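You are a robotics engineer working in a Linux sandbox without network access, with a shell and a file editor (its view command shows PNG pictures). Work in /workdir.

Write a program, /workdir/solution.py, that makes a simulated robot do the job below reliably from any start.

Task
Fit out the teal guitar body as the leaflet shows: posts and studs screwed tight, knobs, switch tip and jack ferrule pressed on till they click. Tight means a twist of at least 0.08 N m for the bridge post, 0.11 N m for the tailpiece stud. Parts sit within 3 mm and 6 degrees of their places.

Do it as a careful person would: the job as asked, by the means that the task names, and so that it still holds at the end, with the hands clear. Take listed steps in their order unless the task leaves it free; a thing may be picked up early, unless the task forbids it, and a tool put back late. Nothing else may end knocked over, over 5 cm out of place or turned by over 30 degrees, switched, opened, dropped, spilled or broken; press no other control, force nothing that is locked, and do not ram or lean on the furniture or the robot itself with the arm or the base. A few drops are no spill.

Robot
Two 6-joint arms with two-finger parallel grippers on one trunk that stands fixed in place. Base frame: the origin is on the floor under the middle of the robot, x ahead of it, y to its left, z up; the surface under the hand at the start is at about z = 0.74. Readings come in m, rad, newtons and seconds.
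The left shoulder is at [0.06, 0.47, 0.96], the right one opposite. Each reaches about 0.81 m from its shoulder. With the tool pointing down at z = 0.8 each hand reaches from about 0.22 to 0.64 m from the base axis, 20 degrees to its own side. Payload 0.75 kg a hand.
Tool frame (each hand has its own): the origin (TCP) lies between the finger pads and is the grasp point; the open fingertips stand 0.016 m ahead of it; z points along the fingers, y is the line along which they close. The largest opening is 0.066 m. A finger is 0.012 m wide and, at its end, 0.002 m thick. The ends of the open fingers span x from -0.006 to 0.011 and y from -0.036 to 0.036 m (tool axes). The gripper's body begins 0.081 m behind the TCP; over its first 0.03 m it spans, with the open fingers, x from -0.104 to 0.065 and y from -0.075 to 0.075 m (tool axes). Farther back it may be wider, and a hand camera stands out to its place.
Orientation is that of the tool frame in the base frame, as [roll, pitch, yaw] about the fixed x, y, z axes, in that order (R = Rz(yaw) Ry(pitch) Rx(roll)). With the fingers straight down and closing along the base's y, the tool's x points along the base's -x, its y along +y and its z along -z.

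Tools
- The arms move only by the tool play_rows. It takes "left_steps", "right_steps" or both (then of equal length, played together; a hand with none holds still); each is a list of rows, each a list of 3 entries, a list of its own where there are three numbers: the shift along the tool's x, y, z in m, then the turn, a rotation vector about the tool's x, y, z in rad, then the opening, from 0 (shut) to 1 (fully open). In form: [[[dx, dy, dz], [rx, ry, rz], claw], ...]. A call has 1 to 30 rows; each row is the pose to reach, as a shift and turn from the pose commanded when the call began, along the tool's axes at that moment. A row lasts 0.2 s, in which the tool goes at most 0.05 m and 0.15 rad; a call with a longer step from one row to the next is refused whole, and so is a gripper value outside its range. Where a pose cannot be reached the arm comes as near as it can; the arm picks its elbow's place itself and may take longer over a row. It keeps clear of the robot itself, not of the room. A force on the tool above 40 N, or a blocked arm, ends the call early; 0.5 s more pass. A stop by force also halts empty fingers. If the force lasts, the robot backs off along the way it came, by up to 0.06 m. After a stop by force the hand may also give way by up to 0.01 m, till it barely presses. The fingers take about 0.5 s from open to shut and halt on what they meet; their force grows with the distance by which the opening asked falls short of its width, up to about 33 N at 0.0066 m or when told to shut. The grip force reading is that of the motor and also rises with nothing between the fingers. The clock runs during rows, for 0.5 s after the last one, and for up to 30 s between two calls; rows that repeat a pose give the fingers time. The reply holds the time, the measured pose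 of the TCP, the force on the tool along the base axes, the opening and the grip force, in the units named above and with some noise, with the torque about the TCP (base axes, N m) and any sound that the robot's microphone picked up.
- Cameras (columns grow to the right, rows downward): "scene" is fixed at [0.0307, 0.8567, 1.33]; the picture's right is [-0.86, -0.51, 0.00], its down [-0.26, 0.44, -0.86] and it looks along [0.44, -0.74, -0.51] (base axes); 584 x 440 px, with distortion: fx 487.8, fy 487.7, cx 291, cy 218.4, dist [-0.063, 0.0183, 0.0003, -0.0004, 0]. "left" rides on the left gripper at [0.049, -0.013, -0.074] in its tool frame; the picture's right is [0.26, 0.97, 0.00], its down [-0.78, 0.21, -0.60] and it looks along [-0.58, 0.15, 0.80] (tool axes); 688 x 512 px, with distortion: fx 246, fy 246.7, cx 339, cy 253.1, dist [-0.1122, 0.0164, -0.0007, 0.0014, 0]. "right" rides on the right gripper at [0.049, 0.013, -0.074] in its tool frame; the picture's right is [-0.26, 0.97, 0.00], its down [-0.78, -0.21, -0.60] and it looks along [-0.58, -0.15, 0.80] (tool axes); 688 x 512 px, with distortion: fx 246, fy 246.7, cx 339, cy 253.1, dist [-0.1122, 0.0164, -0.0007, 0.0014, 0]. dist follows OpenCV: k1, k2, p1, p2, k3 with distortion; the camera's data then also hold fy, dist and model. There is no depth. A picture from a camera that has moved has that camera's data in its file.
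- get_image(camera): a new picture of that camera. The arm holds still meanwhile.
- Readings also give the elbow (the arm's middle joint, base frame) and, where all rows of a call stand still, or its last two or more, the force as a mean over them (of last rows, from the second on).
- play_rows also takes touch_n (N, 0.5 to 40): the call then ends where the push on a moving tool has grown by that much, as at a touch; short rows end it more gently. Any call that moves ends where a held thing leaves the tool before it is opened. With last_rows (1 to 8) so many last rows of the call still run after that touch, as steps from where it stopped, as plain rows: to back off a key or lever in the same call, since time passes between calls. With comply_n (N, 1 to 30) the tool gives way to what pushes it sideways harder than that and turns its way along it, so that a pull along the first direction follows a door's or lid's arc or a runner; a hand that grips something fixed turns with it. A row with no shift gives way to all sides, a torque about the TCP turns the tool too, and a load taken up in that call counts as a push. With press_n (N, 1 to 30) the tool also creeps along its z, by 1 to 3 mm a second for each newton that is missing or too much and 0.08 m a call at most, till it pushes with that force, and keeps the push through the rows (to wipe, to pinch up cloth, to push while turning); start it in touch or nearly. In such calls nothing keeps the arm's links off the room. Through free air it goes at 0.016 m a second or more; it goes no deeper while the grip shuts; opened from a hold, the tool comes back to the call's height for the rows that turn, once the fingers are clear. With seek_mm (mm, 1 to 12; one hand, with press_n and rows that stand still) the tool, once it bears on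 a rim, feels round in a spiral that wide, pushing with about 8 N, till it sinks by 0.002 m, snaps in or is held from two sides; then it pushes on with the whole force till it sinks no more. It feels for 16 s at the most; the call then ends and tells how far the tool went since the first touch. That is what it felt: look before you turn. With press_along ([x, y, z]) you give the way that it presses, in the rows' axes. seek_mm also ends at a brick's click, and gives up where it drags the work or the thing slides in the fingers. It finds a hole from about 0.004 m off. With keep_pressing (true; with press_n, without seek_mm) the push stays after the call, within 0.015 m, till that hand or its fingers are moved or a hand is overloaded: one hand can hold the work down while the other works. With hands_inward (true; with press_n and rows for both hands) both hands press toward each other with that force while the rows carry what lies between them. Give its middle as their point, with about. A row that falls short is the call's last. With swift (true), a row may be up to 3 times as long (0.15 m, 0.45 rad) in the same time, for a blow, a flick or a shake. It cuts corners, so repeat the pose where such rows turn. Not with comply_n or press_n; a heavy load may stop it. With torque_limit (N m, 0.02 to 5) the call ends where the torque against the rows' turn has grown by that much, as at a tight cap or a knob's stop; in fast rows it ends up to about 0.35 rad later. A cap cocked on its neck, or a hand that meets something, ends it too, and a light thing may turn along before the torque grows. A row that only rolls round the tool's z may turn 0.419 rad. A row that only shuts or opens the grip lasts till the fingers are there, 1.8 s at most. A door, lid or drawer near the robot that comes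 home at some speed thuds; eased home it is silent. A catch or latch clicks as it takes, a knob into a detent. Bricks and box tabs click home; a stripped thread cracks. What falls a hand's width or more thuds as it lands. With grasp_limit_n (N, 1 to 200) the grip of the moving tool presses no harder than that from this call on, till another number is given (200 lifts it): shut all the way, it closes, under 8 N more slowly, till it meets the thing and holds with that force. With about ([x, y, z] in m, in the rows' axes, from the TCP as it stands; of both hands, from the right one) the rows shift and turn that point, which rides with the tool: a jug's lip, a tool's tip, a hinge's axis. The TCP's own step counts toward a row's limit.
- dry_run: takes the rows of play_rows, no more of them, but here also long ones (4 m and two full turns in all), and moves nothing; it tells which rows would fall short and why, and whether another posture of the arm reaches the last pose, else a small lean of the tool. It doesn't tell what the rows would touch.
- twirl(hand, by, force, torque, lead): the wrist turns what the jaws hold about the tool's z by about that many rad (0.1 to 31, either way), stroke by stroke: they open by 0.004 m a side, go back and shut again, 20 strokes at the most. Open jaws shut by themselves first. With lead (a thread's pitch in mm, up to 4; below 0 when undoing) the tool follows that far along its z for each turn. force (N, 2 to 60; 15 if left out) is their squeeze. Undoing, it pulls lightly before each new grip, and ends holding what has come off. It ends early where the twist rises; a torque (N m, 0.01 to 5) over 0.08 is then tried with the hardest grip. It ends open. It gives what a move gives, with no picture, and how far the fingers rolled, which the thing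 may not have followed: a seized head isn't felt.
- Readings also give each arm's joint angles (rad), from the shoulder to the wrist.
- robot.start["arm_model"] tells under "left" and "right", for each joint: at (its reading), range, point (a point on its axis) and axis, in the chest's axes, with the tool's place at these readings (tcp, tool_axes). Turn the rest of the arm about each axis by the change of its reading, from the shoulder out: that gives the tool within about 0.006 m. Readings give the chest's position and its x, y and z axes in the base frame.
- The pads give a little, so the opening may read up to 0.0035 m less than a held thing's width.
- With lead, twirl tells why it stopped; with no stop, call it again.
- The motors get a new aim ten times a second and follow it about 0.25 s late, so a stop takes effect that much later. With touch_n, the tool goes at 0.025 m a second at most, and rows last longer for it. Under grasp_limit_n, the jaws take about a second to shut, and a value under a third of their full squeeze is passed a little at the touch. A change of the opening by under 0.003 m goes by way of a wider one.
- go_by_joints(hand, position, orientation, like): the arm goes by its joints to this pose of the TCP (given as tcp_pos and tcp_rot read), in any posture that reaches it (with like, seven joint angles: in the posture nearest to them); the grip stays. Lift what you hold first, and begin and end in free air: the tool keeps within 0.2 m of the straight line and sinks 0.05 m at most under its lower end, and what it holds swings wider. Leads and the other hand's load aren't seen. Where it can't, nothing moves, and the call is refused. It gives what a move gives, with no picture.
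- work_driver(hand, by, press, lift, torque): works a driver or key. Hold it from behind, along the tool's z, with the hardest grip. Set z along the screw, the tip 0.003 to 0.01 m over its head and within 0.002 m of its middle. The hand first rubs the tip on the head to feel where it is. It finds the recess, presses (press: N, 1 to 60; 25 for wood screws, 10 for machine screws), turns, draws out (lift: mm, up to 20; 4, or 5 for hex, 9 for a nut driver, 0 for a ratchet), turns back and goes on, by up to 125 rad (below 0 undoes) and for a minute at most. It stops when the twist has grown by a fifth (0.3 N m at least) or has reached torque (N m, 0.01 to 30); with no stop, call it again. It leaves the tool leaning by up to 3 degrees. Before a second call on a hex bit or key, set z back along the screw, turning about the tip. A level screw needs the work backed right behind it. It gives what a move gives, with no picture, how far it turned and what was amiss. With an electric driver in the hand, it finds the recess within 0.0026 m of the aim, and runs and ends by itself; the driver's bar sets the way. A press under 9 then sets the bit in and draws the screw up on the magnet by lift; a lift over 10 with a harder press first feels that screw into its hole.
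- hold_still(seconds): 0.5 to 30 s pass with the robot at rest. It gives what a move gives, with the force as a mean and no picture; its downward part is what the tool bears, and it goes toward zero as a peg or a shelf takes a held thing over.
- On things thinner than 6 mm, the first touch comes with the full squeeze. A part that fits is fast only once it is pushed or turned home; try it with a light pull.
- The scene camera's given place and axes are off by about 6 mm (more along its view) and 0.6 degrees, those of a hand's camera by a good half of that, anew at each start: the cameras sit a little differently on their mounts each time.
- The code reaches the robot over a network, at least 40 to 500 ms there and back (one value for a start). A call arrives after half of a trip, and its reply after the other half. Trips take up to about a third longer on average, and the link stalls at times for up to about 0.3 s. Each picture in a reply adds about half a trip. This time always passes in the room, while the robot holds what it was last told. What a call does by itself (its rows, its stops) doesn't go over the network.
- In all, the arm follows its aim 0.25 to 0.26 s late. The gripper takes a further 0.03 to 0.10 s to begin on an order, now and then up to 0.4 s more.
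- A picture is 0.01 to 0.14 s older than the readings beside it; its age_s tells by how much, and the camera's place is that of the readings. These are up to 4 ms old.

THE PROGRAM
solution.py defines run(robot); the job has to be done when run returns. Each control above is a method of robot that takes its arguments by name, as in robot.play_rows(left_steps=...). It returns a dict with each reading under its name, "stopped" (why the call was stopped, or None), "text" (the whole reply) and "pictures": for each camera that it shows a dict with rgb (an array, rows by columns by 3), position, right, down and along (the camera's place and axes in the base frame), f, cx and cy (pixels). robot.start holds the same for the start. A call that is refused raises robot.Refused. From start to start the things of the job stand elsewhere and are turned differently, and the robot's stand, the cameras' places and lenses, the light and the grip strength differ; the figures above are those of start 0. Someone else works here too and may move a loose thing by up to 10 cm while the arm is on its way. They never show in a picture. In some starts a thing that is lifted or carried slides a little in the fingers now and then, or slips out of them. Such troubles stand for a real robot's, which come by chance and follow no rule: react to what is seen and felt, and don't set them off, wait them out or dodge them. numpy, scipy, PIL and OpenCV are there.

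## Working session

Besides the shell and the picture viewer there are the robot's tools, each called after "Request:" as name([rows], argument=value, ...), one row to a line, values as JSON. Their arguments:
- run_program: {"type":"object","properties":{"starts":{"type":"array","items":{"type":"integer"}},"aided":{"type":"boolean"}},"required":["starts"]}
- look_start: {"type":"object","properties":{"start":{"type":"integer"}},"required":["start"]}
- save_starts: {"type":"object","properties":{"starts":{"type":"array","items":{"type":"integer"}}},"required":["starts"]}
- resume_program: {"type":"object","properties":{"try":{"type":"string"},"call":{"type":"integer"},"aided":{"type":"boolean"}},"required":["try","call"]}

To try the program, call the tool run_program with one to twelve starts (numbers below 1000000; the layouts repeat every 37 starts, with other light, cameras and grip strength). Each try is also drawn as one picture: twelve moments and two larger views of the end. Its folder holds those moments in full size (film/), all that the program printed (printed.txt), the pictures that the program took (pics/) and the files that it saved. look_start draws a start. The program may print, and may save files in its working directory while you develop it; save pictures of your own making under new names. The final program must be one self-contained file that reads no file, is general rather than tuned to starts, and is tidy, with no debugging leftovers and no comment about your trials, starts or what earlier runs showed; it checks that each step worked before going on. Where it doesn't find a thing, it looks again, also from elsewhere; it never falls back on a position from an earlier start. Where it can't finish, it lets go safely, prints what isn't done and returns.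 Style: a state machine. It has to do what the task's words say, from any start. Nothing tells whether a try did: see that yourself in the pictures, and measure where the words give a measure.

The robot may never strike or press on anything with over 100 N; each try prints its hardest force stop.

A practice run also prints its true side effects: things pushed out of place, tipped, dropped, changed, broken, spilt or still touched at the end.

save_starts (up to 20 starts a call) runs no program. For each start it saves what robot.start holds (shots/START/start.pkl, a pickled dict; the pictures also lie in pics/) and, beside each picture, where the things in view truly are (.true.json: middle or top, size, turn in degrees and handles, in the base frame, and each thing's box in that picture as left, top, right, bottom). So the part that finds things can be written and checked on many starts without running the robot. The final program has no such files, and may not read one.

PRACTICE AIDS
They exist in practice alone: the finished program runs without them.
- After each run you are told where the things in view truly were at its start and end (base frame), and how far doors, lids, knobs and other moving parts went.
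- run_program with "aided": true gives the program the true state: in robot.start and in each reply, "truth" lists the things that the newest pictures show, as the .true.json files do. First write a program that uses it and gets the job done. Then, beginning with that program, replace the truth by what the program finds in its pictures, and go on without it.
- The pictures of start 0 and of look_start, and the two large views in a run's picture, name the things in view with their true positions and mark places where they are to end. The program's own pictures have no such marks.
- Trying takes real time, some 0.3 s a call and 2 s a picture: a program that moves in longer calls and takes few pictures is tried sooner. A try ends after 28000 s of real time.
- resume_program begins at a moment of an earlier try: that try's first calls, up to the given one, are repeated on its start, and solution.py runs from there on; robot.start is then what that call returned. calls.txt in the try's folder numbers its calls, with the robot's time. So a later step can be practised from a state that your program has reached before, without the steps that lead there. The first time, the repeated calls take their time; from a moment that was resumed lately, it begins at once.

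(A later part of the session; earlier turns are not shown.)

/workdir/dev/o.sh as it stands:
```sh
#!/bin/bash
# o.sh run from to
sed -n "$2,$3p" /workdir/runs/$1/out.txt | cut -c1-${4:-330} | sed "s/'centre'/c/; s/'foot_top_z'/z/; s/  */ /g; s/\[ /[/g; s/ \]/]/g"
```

```bash
cd /workdir/runs; for s in 5 3; do n=$(grep -n "REACH_SCREW" 015_start$s/out.txt | head -1| cut -d: -f1); ../dev/o.sh 015_start$s $n 600 200 | grep -v "RUN_DOWN\|sink\|File\|~~\|settled.*True" | sed 's/True \[[^]]*\] tip//; s/play_rows: stopped in//; s/(the readings.*//; s/tilt 0 //' | head -92; done
```

```text
 REACH_SCREW #123 t176
 travel#124 [0.4 -0.5 -2.] gap 28.3
 cal#125 [0.2 0. -0.4]
 roll#130 5.40  [-0.3 -0.1 -0.6] lvl -6.0 gap 19.0 lag 6.6 T 0.03 Fz 2 yaw -12 foot 777
 roll#131 -5.39  [-0.3 -0.2 -0.6] lvl -7.1 gap 27.8 lag -9.6 T -0.01 Fz 0 yaw -12 foot 777
 roll#132 5.40  [-0.5 0.1 -1.7] lvl -7.1 gap 18.7 lag 3.0 T 0.03 Fz 0 yaw 39 foot 776
 roll#133 -5.39  [-1.1 0.2 -0.9] lvl -8.1 gap 27.6 lag -5.9 T 0.01 Fz 0 yaw 39 foot 776
 roll#134 5.40  [-1.5 0.7 -1.6] lvl -8.1 gap 18.7 lag 1.6 T 0.01 Fz 1 yaw 94 foot 775
 roll#135 -5.39  [-1.3 0.5 -0.5] lvl -9.2 gap 27.6 lag -9.5 T -0.01 Fz 0 yaw 94 foot 775
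 roll#136 5.40  [-1.4 0.7 -0.8] lvl -9.2 gap 18.7 lag -0.1 T 0.02 Fz -1 yaw 153 foot 774
 roll#137 -5.39  [-0.4 0.2 0.8] lvl -10.3 gap 27.6 lag -5.6 T -0.02 Fz 0 yaw 153 foot 774
 !#138  row 15 (left hand): the torque grew by the amount asked;M
 roll#139 5.40 False [-0.4 0.7 -7.3] tip [-0.2 0.7 3.] lvl -10.3 gap 18.7 lag 6.8 T 0.02 Fz -2 yaw -54 foot 773
 roll#140 -4.91  [0.2 -0.6 3.8] lvl -11.0 gap 27.8 lag 0.8 T 0.04 Fz -3 yaw -54 foot 773
 TIGHTEN #140 t237
 roll#145 0.03  [0.5 -0.6 3.] lvl -11.0 gap 27.8 lag 4.1 T -0.01 Fz -1 yaw -54 foot 773
 roll#146 0.03  [0.6 -0.7 3.2] lvl -11.0 gap 27.8 lag 10.1 T 0.03 Fz 0 yaw -54 foot 773
 roll#147 0.03  [0.7 -0.7 3.4] lvl -11.0 gap 27.8 lag 8.1 T 0.06 Fz 0 yaw -54 foot 773
 roll#148 0.01  [0.3 -1.3 3.4] lvl -11.0 gap 18.5 lag 2.1 T 0.01 Fz 0 yaw -54 foot 773
 roll#149 0.01  [0.3 -1.4 3.4] lvl -11.0 gap 18.5 lag 5.1 T -0.01 Fz 1 yaw -54 foot 773
 roll#150 0.01  [0.3 -1.4 3.4] lvl -11.0 gap 18.5 lag 4.1 T 0.00 Fz 0 yaw -54 foot 773
 roll#151 0.01  [0.3 -1.6 3.5] lvl -11.0 gap 18.5 lag 3.1 T 0.00 Fz -1 yaw -54 foot 773
 roll#152 0.01  [0.2 -1.6 3.6] lvl -11.0 gap 18.5 lag 5.1 T 0.02 Fz 0 yaw -54 foot 773
 roll#153 0.01  [0.2 -1.5 3.6] lvl -11.0 gap 18.5 lag 7.1 T 0.02 Fz 0 yaw -54 foot 773
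 roll#154 0.03  [0.2 -1.7 3.7] lvl -11.0 gap 18.5 lag 11.1 T 0.03 Fz 0 yaw -54 foot 773
 roll#155 0.03  [0.3 -1.9 3.6] lvl -11.0 gap 18.5 lag 10.1 T 0.07 Fz 1 yaw -54 foot 773
 roll#156 0.03  [0.2 -2. 3.7] lvl -11.0 gap 18.2 lag 10.1 T 0.02 Fz 0 yaw -54 foot 773
 roll#157 0.03  [0.2 -2.4 3.8] lvl -11.0 gap 18.5 lag 8.1 T 0.01 Fz 0 yaw -54 foot 773
 !#158  row 4 (left hand): the held thing left the tool;M
 roll#159 0.03 False [0.7 -2.8 -6.5] tip [0.6 -2.8 4.5] lvl -11.0 gap 2.9 lag 4.4 T -0.02 Fz 0 yaw -54 foot 773
 roll#160 0.03  [0.6 -3.1 4.5] lvl -11.0 gap 2.6 lag 4.4 T 0.01 Fz 0 yaw -54 foot 773
 roll#161 0.06  [-0. -3.5 4.4] lvl -11.0 gap 2.4 lag 3.5 T 0.01 Fz 0 yaw -54 foot 773
 roll#162 0.06  [-0.3 -3.6 4.5] lvl -11.0 gap 2.4 lag 1.5 T 0.04 Fz 0 yaw -54 foot 773
 roll#163 0.06  [-0.5 -3.8 4.4] lvl -11.0 gap 2.4 lag -0.5 T -0.04 Fz 0 yaw -54 foot 773
 roll#164 0.03  [-0.5 -3.8 4.5] lvl -11.0 gap 1.9 lag 0.5 T 0.00 Fz 1 yaw -54 foot 773
 roll#165 0.03  [-0.6 -3.9 4.5] lvl -11.0 gap 2.2 lag 2.5 T 0.04 Fz 0 yaw -54 foot 773
 roll#166 0.03  [-0.8 -3.9 4.6] lvl -11.0 gap 2.2 lag 8.5 T 0.06 Fz 0 yaw -54 foot 773
 roll#167 0.03  [-0.9 -3.8 4.5] lvl -11.0 gap 2.2 lag -0.5 T 0.07 Fz -1 yaw -54 foot 773
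 roll#168 0.03  [-1. -4. 4.5] lvl -11.0 gap 2.2 lag 1.5 T 0.09 Fz 0 yaw -54 foot 773
 roll#169 0.06  [-1.3 -3.9 4.5] lvl -11.0 gap 2.2 lag 5.5 T 0.07 Fz 0 yaw -54 foot 773
 roll#170 0.06  [-1.6 -3.9 4.5] lvl -11.0 gap 1.9 lag 2.5 T 0.03 Fz 1 yaw -54 foot 773
 roll#171 0.06  [-1.8 -4. 4.5] lvl -11.0 gap 1.9 lag 5.4 T 0.05 Fz 1 yaw -54 foot 773
 roll#172 -0.01  [-1.8 -4. 4.4] lvl -11.0 gap 1.9 lag -9.6 T -0.03 Fz 0 yaw -54 foot 773
 roll#173 -0.01  [-1.8 -4.2 4.4] lvl -11.0 gap 1.7 lag -12.6 T -0.05 Fz 0 yaw -54 foot 773
 roll#174 -0.01  [-1.8 -4.2 4.4] lvl -11.0 gap 1.7 lag -15.6 T -0.06 Fz 0 yaw -54 foot 773
 roll#175 -0.01  [-1.8 -4.3 4.4] lvl -11.0 gap 1.4 lag -16.6 T -0.05 Fz 0 yaw -54 foot 773
 roll#176 -0.01  [-1.8 -4.3 4.4] lvl -11.0 gap 1.4 lag -17.6 T -0.10 Fz 0 yaw -54 foot 773
 roll#177 -0.01  [-1.7 -4.4 4.4] lvl -11.0 gap 1.4 lag -14.6 T -0.04 Fz 1 yaw -54 foot 773
 roll#178 -0.01  [-1.7 -4.5 4.5] lvl -11.0 gap 1.4 lag -13.6 T 0.00 Fz 0 yaw -54 foot 773
 roll#179 -0.01  [-1.7 -4.5 4.6] lvl -11.0 gap 1.7 lag -16.6 T -0.06 Fz 0 yaw -54 foot 773
 roll#180 -0.05  [-1.5 -4.4 4.7] lvl -11.0 gap 1.2 lag -11.6 T -0.04 Fz 0 yaw -54 foot 773
 roll#181 -0.05  [-1.4 -4.5 4.8] lvl -11.0 gap 1.2 lag -8.6 T -0.01 Fz 0 yaw -54 foot 773
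 roll#182 -0.05  [-1.2 -4.6 4.8] lvl -11.0 gap 1.0 lag -11.6 T 0.02 Fz 0 yaw -54 foot 773
 roll#183 -0.05  [-0.6 -5. 4.9] lvl -11.0 gap 1.0 lag -4.6 T 0.03 Fz 0 yaw -54 foot 773
STEP 1 bridge post #185 t306
 REACH_SCREW #185 t306
 travel#186 [-4.9 3.9 -13.2] gap 27.8
 cal#187 [0.2 -0.4 -0.]
 settled#194 False
 roll#196 5.40  [0.6 0. 2.1] lvl -6.0 gap 18.7 lag 13.2 T 0.03 Fz 0 yaw -147 foot 777
 roll#197 -5.39  [0.4 -0.9 3.5] lvl -7.1 gap 27.6 lag -6.7 T -0.03 Fz 1 yaw -147 foot 777
 settled#202 False
 !#204  row 15 (left hand): the held thing left the tool;M
 roll#205 5.40 False [0.4 0.7 -3.] tip [0.6 0.8 4.] lvl -7.1 gap 3.4 lag 4.2 T 0.01 Fz 2 yaw -15 foot 776
 roll#206 -4.38  [0. 0.7 3.6] lvl -7.9 gap 28.3 lag -2.6 T -0.04 Fz 1 yaw -15 foot 776
 TIGHTEN #206 t340
Traceback (most recent call last):
Refused: the rows must be a list of 1 to 30 entries

calls 212 pics 33 sim 345 wall 313 cpu 31 left [1, 2, 3, 4, 5]
 REACH_SCREW #74 t113
 travel#77 [-0.8 -0.5 -0.1] gap 27.9
 cal#78 [0. 0.8 -0.7]
 roll#83 5.40  [0.2 0.2 -0.3] lvl -6.0 gap 18.9 lag 8.8 T 0.05 Fz 0 yaw 175 foot 777
 roll#84 -5.39  [-0.2 0.1 -2.3] lvl -7.1 gap 27.7 lag -0.7 T -0.07 Fz 0 yaw 175 foot 777
 roll#88 5.40  [0.8 -0.2 -0.8] lvl -7.1 gap 18.9 lag 11.6 T 0.06 Fz 0 yaw -125 foot 776
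 roll#89 -5.39  [0.7 -1.2 1.8] lvl -8.1 gap 27.7 lag -5.9 T 0.02 Fz 0 yaw -125 foot 776
 roll#92 5.40  [-0.5 0.4 -3.2] lvl -8.1 gap 18.9 lag 6.3 T 0.10 Fz 0 yaw -66 foot 775
 roll#93 -5.40  [1. 2.4 -0.7] lvl -9.2 gap 27.7 lag 0.1 T 0.03 Fz 0 yaw -66 foot 775
 settled#100 False
 roll#102 5.40  [0.1 0.2 -1.7] lvl -9.2 gap 18.9 lag 12.1 T 0.04 Fz 0 yaw -6 foot 774
 roll#103 -5.39  [1.4 -1.5 3.8] lvl -10.3 gap 27.9 lag -1.7 T -0.01 Fz 0 yaw -6 foot 774
 !#106  row 14 (left hand): the torque grew by the amount asked;M
 roll#107 5.40 False [-3.2 -3.7 -10.6] tip [-2.9 -0.4 -0.7] lvl -10.3 gap 19.3 lag 10.0 T 0.02 Fz -7 yaw 129 foot 773
 roll#108 -4.77  [1.8 -4.1 6.6] lvl -11.0 gap 28.1 lag 10.4 T 0.01 Fz -2 yaw 129 foot 773
 TIGHTEN #108 t197
 settled#114 False
 roll#116 0.03  [-0.8 0.7 0.4] lvl -11.0 gap 28.1 lag 22.1 T 0.03 Fz 0 yaw 129 foot 773
 roll#117 0.03  [0.1 -0.4 0.6] lvl -11.0 gap 28.1 lag 19.0 T -0.02 Fz 0 yaw 129 foot 773
 roll#118 0.03  [-0.9 0.6 0.1] lvl -11.0 gap 28.1 lag 18.7 T 0.04 Fz -1 yaw 129 foot 773
 roll#119 0.01  [-0.5 1.2 2.3] lvl -11.0 gap 18.7 lag 23.9 T 0.07 Fz 0 yaw 129 foot 773
 !#120  row 5 (left hand): the held thing left the tool;M
 roll#121 0.01 False [0.6 -0.2 -5.4] tip [0.4 -0.3 5.6] lvl -11.0 gap 3.6 lag 7.7 T -0.01 Fz 6 yaw 129 foot 773
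 roll#122 0.01  [0.4 -0.3 5.6] lvl -11.0 gap 3.6 lag 6.1 T 0.03 Fz 7 yaw 129 foot 773
 roll#123 0.01  [0.4 -0.3 5.6] lvl -11.0 gap 3.6 lag 7.5 T -0.01 Fz 5 yaw 129 foot 773
 roll#124 0.01  [0.4 -0.3 5.6] lvl -11.0 gap 3.8 lag 6.9 T -0.01 Fz 6 yaw 129 foot 773
 roll#125 0.01  [0.4 -0.3 5.6] lvl -11.0 gap 3.8 lag 8.2 T -0.02 Fz 5 yaw 129 foot 773
 roll#126 0.03  [0.3 -0.4 5.6] lvl -11.0 gap 3.8 lag 2.1 T 0.01 Fz 3 yaw 129 foot 773
 roll#127 0.03  [0.3 -0.5 5.6] lvl -11.0 gap 3.8 lag -0.2 T -0.02 Fz 4 yaw 129 foot 773
 roll#128 0.03  [0.3 -0.6 5.6] lvl -11.0 gap 3.8 lag 4.4 T -0.06 Fz 5 yaw 129 foot 773
 roll#129 0.03  [0.4 -1. 5.7] lvl -11.0 gap 3.8 lag -1.8 T -0.03 Fz 4 yaw 129 foot 773
 roll#130 0.03  [0.5 -1. 5.7] lvl -11.0 gap 4.0 lag 2.8 T 0.00 Fz 4 yaw 129 foot 773
 roll#131 0.03  [0.4 -1.1 5.7] lvl -11.0 gap 4.2 lag 5.4 T 0.01 Fz 4 yaw 129 foot 773
 roll#132 0.06  [0.2 -0.9 5.8] lvl -11.0 gap 4.2 lag 7.3 T 0.04 Fz 0 yaw 129 foot 773
 roll#133 0.06  [0.1 -1. 5.8] lvl -11.0 gap 4.2 lag 7.4 T 0.01 Fz 0 yaw 129 foot 773
 roll#134 0.06  [0.1 -1.1 5.9] lvl -11.0 gap 4.0 lag 5.2 T 0.09 Fz 0 yaw 129 foot 773
 roll#135 0.03  [0.2 -1.2 5.8] lvl -11.0 gap 3.8 lag 9.4 T 0.08 Fz 2 yaw 129 foot 773
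 roll#136 0.03  [0.1 -1.3 5.7] lvl -11.0 gap 4.0 lag 9.0 T 0.01 Fz 4 yaw 129 foot 773
 roll#137 0.03  [0.1 -1.3 5.8] lvl -11.0 gap 4.0 lag 12.0 T 0.04 Fz 2 yaw 129 foot 773
 roll#138 0.03  [0.1 -1.4 5.8] lvl -11.0 gap 4.0 lag 15.0 T 0.08 Fz 4 yaw 129 foot 773
 roll#139 0.03  [0.1 -1.4 5.8] lvl -11.0 gap 4.0 lag 15.0 T 0.03 Fz 2 yaw 129 foot 773
 roll#140 0.06  [-0.1 -1.3 5.8] lvl -11.0 gap 4.0 lag 3.5 T 0.03 Fz 0 yaw 129 foot 773
 roll#141 0.06  [-0.1 -1.4 5.8] lvl -11.0 gap 4.0 lag 7.5 T 0.03 Fz 1 yaw 129 foot 773
 roll#142 0.06  [-0.3 -1.2 5.7] lvl -11.0 gap 4.2 lag 8.3 T 0.04 Fz 2 yaw 129 foot 773
 roll#143 -0.01  [-0.3 -1.2 5.7] lvl -11.0 gap 4.2 lag -6.7 T -0.04 Fz 0 yaw 129 foot 773
 roll#144 -0.01  [-0.3 -1.2 5.7] lvl -11.0 gap 4.2 lag -12.6 T -0.05 Fz 2 yaw 129 foot 773
 roll#145 -0.01  [-0.2 -1.2 5.7] lvl -11.0 gap 4.0 lag -12.8 T -0.05 Fz 1 yaw 129 foot 773
 roll#146 -0.01  [-0.2 -1.2 5.7] lvl -11.0 gap 4.0 lag -11.5 T -0.07 Fz 2 yaw 129 foot 773
 roll#147 -0.01  [-0.2 -1.2 5.7] lvl -11.0 gap 4.0 lag -10.6 T -0.09 Fz 2 yaw 129 foot 773
 roll#148 -0.01  [-0.2 -1.2 5.7] lvl -11.0 gap 4.0 lag -8.5 T -0.08 Fz 2 yaw 129 foot 773
 roll#149 -0.01  [-0.2 -1.2 5.8] lvl -11.0 gap 4.0 lag -16.7 T -0.07 Fz 2 yaw 129 foot 773
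 roll#150 -0.01  [-0.2 -1.2 5.8] lvl -11.0 gap 4.0 lag -13.7 T -0.07 Fz 2 yaw 129 foot 773
 roll#151 -0.05  [-0.2 -1.3 5.7] lvl -11.0 gap 4.0 lag -11.5 T -0.04 Fz 3 yaw 129 foot 773
 roll#152 -0.05  [-0.1 -1.4 5.7] lvl -11.0 gap 4.0 lag -8.0 T 0.01 Fz 3 yaw 129 foot 773
 roll#153 -0.05  [-0.2 -1.5 5.8] lvl -11.0 gap 4.0 lag -9.2 T -0.04 Fz 3 yaw 129 foot 773
 roll#154 -0.05  [0.1 -1.7 5.7] lvl -11.0 gap 4.0 lag -10.6 T -0.07 Fz 6 yaw 129 foot 773
STEP 1 bridge post #156 t268
 REACH_SCREW #156 t268
 travel#157 [0.3 5.5 -9.9] gap 27.9
 cal#158 [0.3 -0. 0.2]
 settled#165 False
 !#167  row 4 (left hand): the held thing left the tool;M
 roll#168 5.40 False [0.2 -0.1 -0.3] tip [0. -0.2 5.7] lvl -6.0 gap 3.4 lag -3.6 T 0.01 Fz 0 yaw -99 foot 778
 roll#169 -0.88  [3.1 0.4 5.8] lvl -6.2 gap 28.3 lag -1.9 T -0.01 Fz 0 yaw -99 foot 778
 TIGHTEN #169 t284
 settled#174 False
Traceback (most recent call last):
Refused: the rows must be a list of 1 to 30 entries

calls 175 pics 24 sim 288 wall 257 cpu 28 left [1, 2, 3, 4, 5]
```

```bash
cd /workdir/dev && wc -l src/*.py && cat build.py && cat devlog.py
```

```text
  151 src/a_kin.py
  297 src/b_vis.py
  184 src/c_body.py
  284 src/d_parts.py
  225 src/e_arm.py
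  122 src/f_bench.py
  120 src/g_plan.py
  462 src/h_job.py
 1845 total
import sys,glob,pickle,base64
# usage: build.py [extra.py ...] [run:call]   |  build.py final
src=''.join(open(f).read() for f in sorted(glob.glob('/workdir/dev/src/*.py')))
if sys.argv[1:]!=['final']:
    src+=open('/workdir/dev/devlog.py').read()
    for a in sys.argv[1:]:
        if ':' in a:
            r,c=a.split(':'); S=pickle.load(open(f'/workdir/runs/{r}/snaps.pkl','rb')); print('resume at',S[int(c)][0])
            src+='RESUME = %r\n'%base64.b64encode(pickle.dumps((int(c),*S[int(c)])))
        else: src+=open(a).read()
open('/workdir/solution.py','w').write(src); compile(src,'solution.py','exec')


# ---- development hooks
import pickle, time, traceback, builtins, io, base64, zlib
np.set_printoptions(linewidth=200, suppress=True, precision=1)
_out = open('out.txt', 'w')
def print(*a, **k): builtins.print(*a, **k, file=_out, flush=True)
U = np.array([1e3] * 3 + [57.3] * 3)
KINDS = {k.name: k for ks in Bench.SIDES.values() for k in ks}
RESUME = None
class Log:
    def __init__(s, robot): s.r = robot; s.L = []; s.Refused = robot.Refused; s.start = robot.start; s.last = robot.start; s.tag = ''; s.npic = 0; s.n0 = 0; s.snaps = {}
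    @property
    def n(s): return s.n0 + len(s.L)
    def __getattr__(s, n):
        def f(**k):
            t = time.time(); r = getattr(s.r, n)(**k)
            rr = dict(r, pictures={a: {c: d for c, d in b.items() if c != 'rgb'} for a, b in r.get('pictures', {}).items()})
            s.L.append(dict(name=n, n=s.n + 1, args=k, reply=rr, wall=time.time() - t, tag=s.tag, before={a: b for a, b in s.last.items() if a not in ('pictures', 'text', 'arm_model', 'truth')}, notes=[]))
            if 'left_tcp_pos' in r: s.last = r
            else: s.npic += 1
            extra = [l for l in r['text'].split('\n') if not l.startswith(('left_', 'right_', 'chest', 'time', 'left joints allow', 'right joints allow', 'stops so far')) and l.strip() and n != 'get_image' and 'truth' not in l]
            if extra: print('   !#%d %s:' % (s.n, n), ' / '.join(extra)[:500].replace('; the commanded pose is now the measured one', ';M'))
            return r
        return f
    def note(s, **k):
        if s.L: s.L[-1]['notes'].append(k)
    def save(s): pickle.dump(s.L, open('log.pkl', 'wb')); pickle.dump(s.snaps, open('snaps.pkl', 'wb'))
class Pk(pickle.Pickler):
    def persistent_id(s, o):
        if isinstance(o, Kind): return ('k', o.name)
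        if isinstance(o, Step): return ('s', ALL.index(o))
        if isinstance(o, Log): return ('r', 0)
        if isinstance(o, Route): return ('n', 0)
        if isinstance(o, type) and globals().get(o.__name__) is o and o.__module__ == Job.__module__: return ('c', o.__name__)
class Up(pickle.Unpickler):
    def persistent_load(s, p): return {'k': lambda v: KINDS[v], 's': lambda v: ALL[v], 'r': lambda v: LOG, 'n': lambda v: None, 'c': lambda v: globals()[v]}[p[0]](p[1])
ALL = list(LEAFLET)
def snap(job):
    job.bench.readings.pop('pictures', None); job.bench.readings.pop('truth', None); b = io.BytesIO(); Pk(b).dump(job); return zlib.compress(b.getvalue())
def wrap(cls, name, after):
    f = getattr(cls, name)
    def g(self, *a, **k):
        r = f(self, *a, **k); after(self, r, *a, **k); return r
    setattr(cls, name, g)
def wrap_state(st):
    f = getattr(Job, st.name.lower())
    def g(self):
        global JOB
        JOB = self
        LOG.snaps.setdefault(LOG.n, (st.name, snap(self))); LOG.tag = st.name
        if st.name != 'NEXT_STEP': print(' %s #%d t%.0f' % (st.name, LOG.n, LOG.last['time']))
        r = f(self)
        if st.name == 'NEXT_STEP' and r.name in ('PLAN', 'REACH_SCREW'): print('STEP', ALL.index(self.step), self.step.kind.name, '#%d t%.0f' % (LOG.n, LOG.last['time'])); LOG.save()
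        if st.name == 'SURVEY': print('  body', self.bench.calibration.state[:4] * U[:4])
        if st.name == 'VERIFY' and hasattr(self, 'verdict'): print('  VERDICT %.2f' % self.verdict[0].support, self.verdict[1] * U)
        return r
    setattr(Job, st.name.lower(), g)
def lean(T): return np.degrees(np.arccos(np.clip(-T[2, 2], -1, 1)))
def hooks():
    global search_shape
    for st in State:
        if st.name != 'END': wrap_state(st)
    wrap(Bench, 'look', lambda s, r, arm, **k: LOG.note(camera=r.camera, T=arm.pose, gap=arm.gap, body=s.body, parts=[(p.kind.name, p.pose, bool(p.step)) for p in s.parts]))
    _learn = Calibration.learn
    def learn(s, arm, read, seen, info):
        d = (s.body() @ inverse(seen) - s.true_pose(arm, read))[:3, 3] / MM; _learn(s, arm, read, seen, info); print('   cal#%d' % LOG.n, d)
    Calibration.learn = learn
    _ss = search_shape
    def search_shape(shots, shape, pose, *a, **k):
        f = _ss(shots, shape, pose, *a, **k); nm = [n for n, kk in KINDS.items() if kk.shape.table is shape.table]
        print('   fit#%d %.2f' % (LOG.n, f.support), twist_between(pose, f.pose) * U); LOG.note(kind=nm[0] if nm else None, pose=f.pose, guess=pose, support=f.support); return f
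    _si = Bench.sightings
    def sightings(s, shots, patch, kind, floor, tilt):
        r = sorted(_si(s, shots, patch, kind, floor, tilt), key=lambda v: -v[0])
        if r and r[0][0] > .5: print('   see', kind.name, floor, tilt, ' '.join('%.2f(%d,%d)' % (m, *(p.middle[:2] / MM)) for m, p in r[:3]))
        return r
    Bench.sightings = sightings
    wrap(Route, 'first_grasp', lambda s, r: print('   plan', r[0].name, 'cost %.1f gcost %.1f lean %.0f seats %d' % (r[2], r[1].cost, lean(r[1].tool), r[1].seats), apply(r[1].tool, PAD_END) / MM, 'places', len(s.places)))
    wrap(Route, 'destination', lambda s, r, arm, hold, seats: print('   dest', r[0], s.places[r[0]][:3, 3] / MM, 'tilt %.0f lean %.0f cost %.1f + %.1f stretch %.3f' % (np.degrees(tilt_of(s.places[r[0]])), lean(s.places[r[0]] @ r[1] @ inverse(hold)), s.best_turn(arm, s.places[r[0]], inverse(hold), arm.gap + SPARE)[0], s.onward[r[0]], arm.linkage.stretch(s.places[r[0]] @ r[1] @ inverse(hold)))))
    def show(tag): return lambda s, r, *a, **k: print('    %s%s' % (tag, np.array(a, float)), (s.error() * U)[[0, 1, 2, 5]], 'F', s.arm.reading('contact_force').round().astype(int))
    wrap(Load, 'sink', show('sink')); wrap(Load, 'stir', show('stir'))
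    wrap(Load, 'settle', lambda s, r, *a: print('    settled#%d' % LOG.n, r))
    _insp = Load.inspect
    def inspect(s):
        h = s.hold; r = _insp(s); print('   inspect', r, twist_between(h, s.hold) * U); return r
    Load.inspect = inspect
    wrap(Arm, 'roll', lambda s, r, a, *aa, **k: print('    roll#%d %.2f' % (LOG.n, a), r, (JOB.load.error() * U)[:3], 'tip', -s.miss(JOB.load.goal(JOB.load.level), FINGERTIP * UP)[:3] / MM, 'lvl %.1f gap %.1f lag %.1f T %.2f' % (JOB.load.level, s.gap / MM, rot_vector((inverse(s.read()) @ s.command)[:3, :3])[2] * 1e3, s.reading('wrist_torque')[2]), 'Fz %d' % s.reading('contact_force')[2], truth(JOB)))
    wrap(Arm, 'grip', lambda s, r, o, **k: o < MM and print('    gap %.1f' % (s.gap / MM), s.reading('grip_force')))
    wrap(Arm, 'travel', lambda s, r, goal, *a: print('    travel#%d' % LOG.n, s.miss(goal)[:3] / MM, 'gap %.1f' % (s.gap / MM)))
def run(robot):
    global LOG
    LOG = Log(robot); t = time.time(); hooks(); job = None
    try:
        if RESUME:
            LOG.n0, st, blob = pickle.loads(base64.b64decode(RESUME)); job = Up(io.BytesIO(zlib.decompress(blob))).load()
            job.bench.readings.update({k: v for k, v in robot.start.items() if k != 'pictures'}); resumed(job)
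            if st not in ('NEXT_STEP', 'PLAN', 'SEARCH', 'WITHDRAW'): job.route = Route(job.bench, job.part, job.step)
            job.run(State[st])
        else: job = Job(LOG); job.run()
    except Exception: print(traceback.format_exc()[-1500:]); builtins.print(traceback.format_exc()[-400:])
    finally:
        LOG.save(); m = 'calls %d pics %d sim %.0f wall %.0f cpu %.0f left %s' % (LOG.n, LOG.npic, LOG.last['time'], time.time() - t, time.process_time(), [ALL.index(s) for s in job.steps_left()] if job else '?'); print(m); builtins.print(m)
def resumed(job): pass
TN = {'amber knob': 'volume knob', 'black knob': 'tone knob', 'bridge': 'guitar bridge'}
def truth(job):
    c = (job.bench.body @ job.step.seat())[:2, 3]; n = job.step.kind.name
    T = [t for t in LOG.last.get('truth') or [] if t['name'] == TN.get(n, n) and norm(np.array(t['centre'][:2]) - c) < .025]
    return 'yaw %d tilt %d foot %d' % (T[0]['yaw'], T[0]['tilt'], T[0]['foot_top_z'][0] * 1e3 + .5) if T else ''
```

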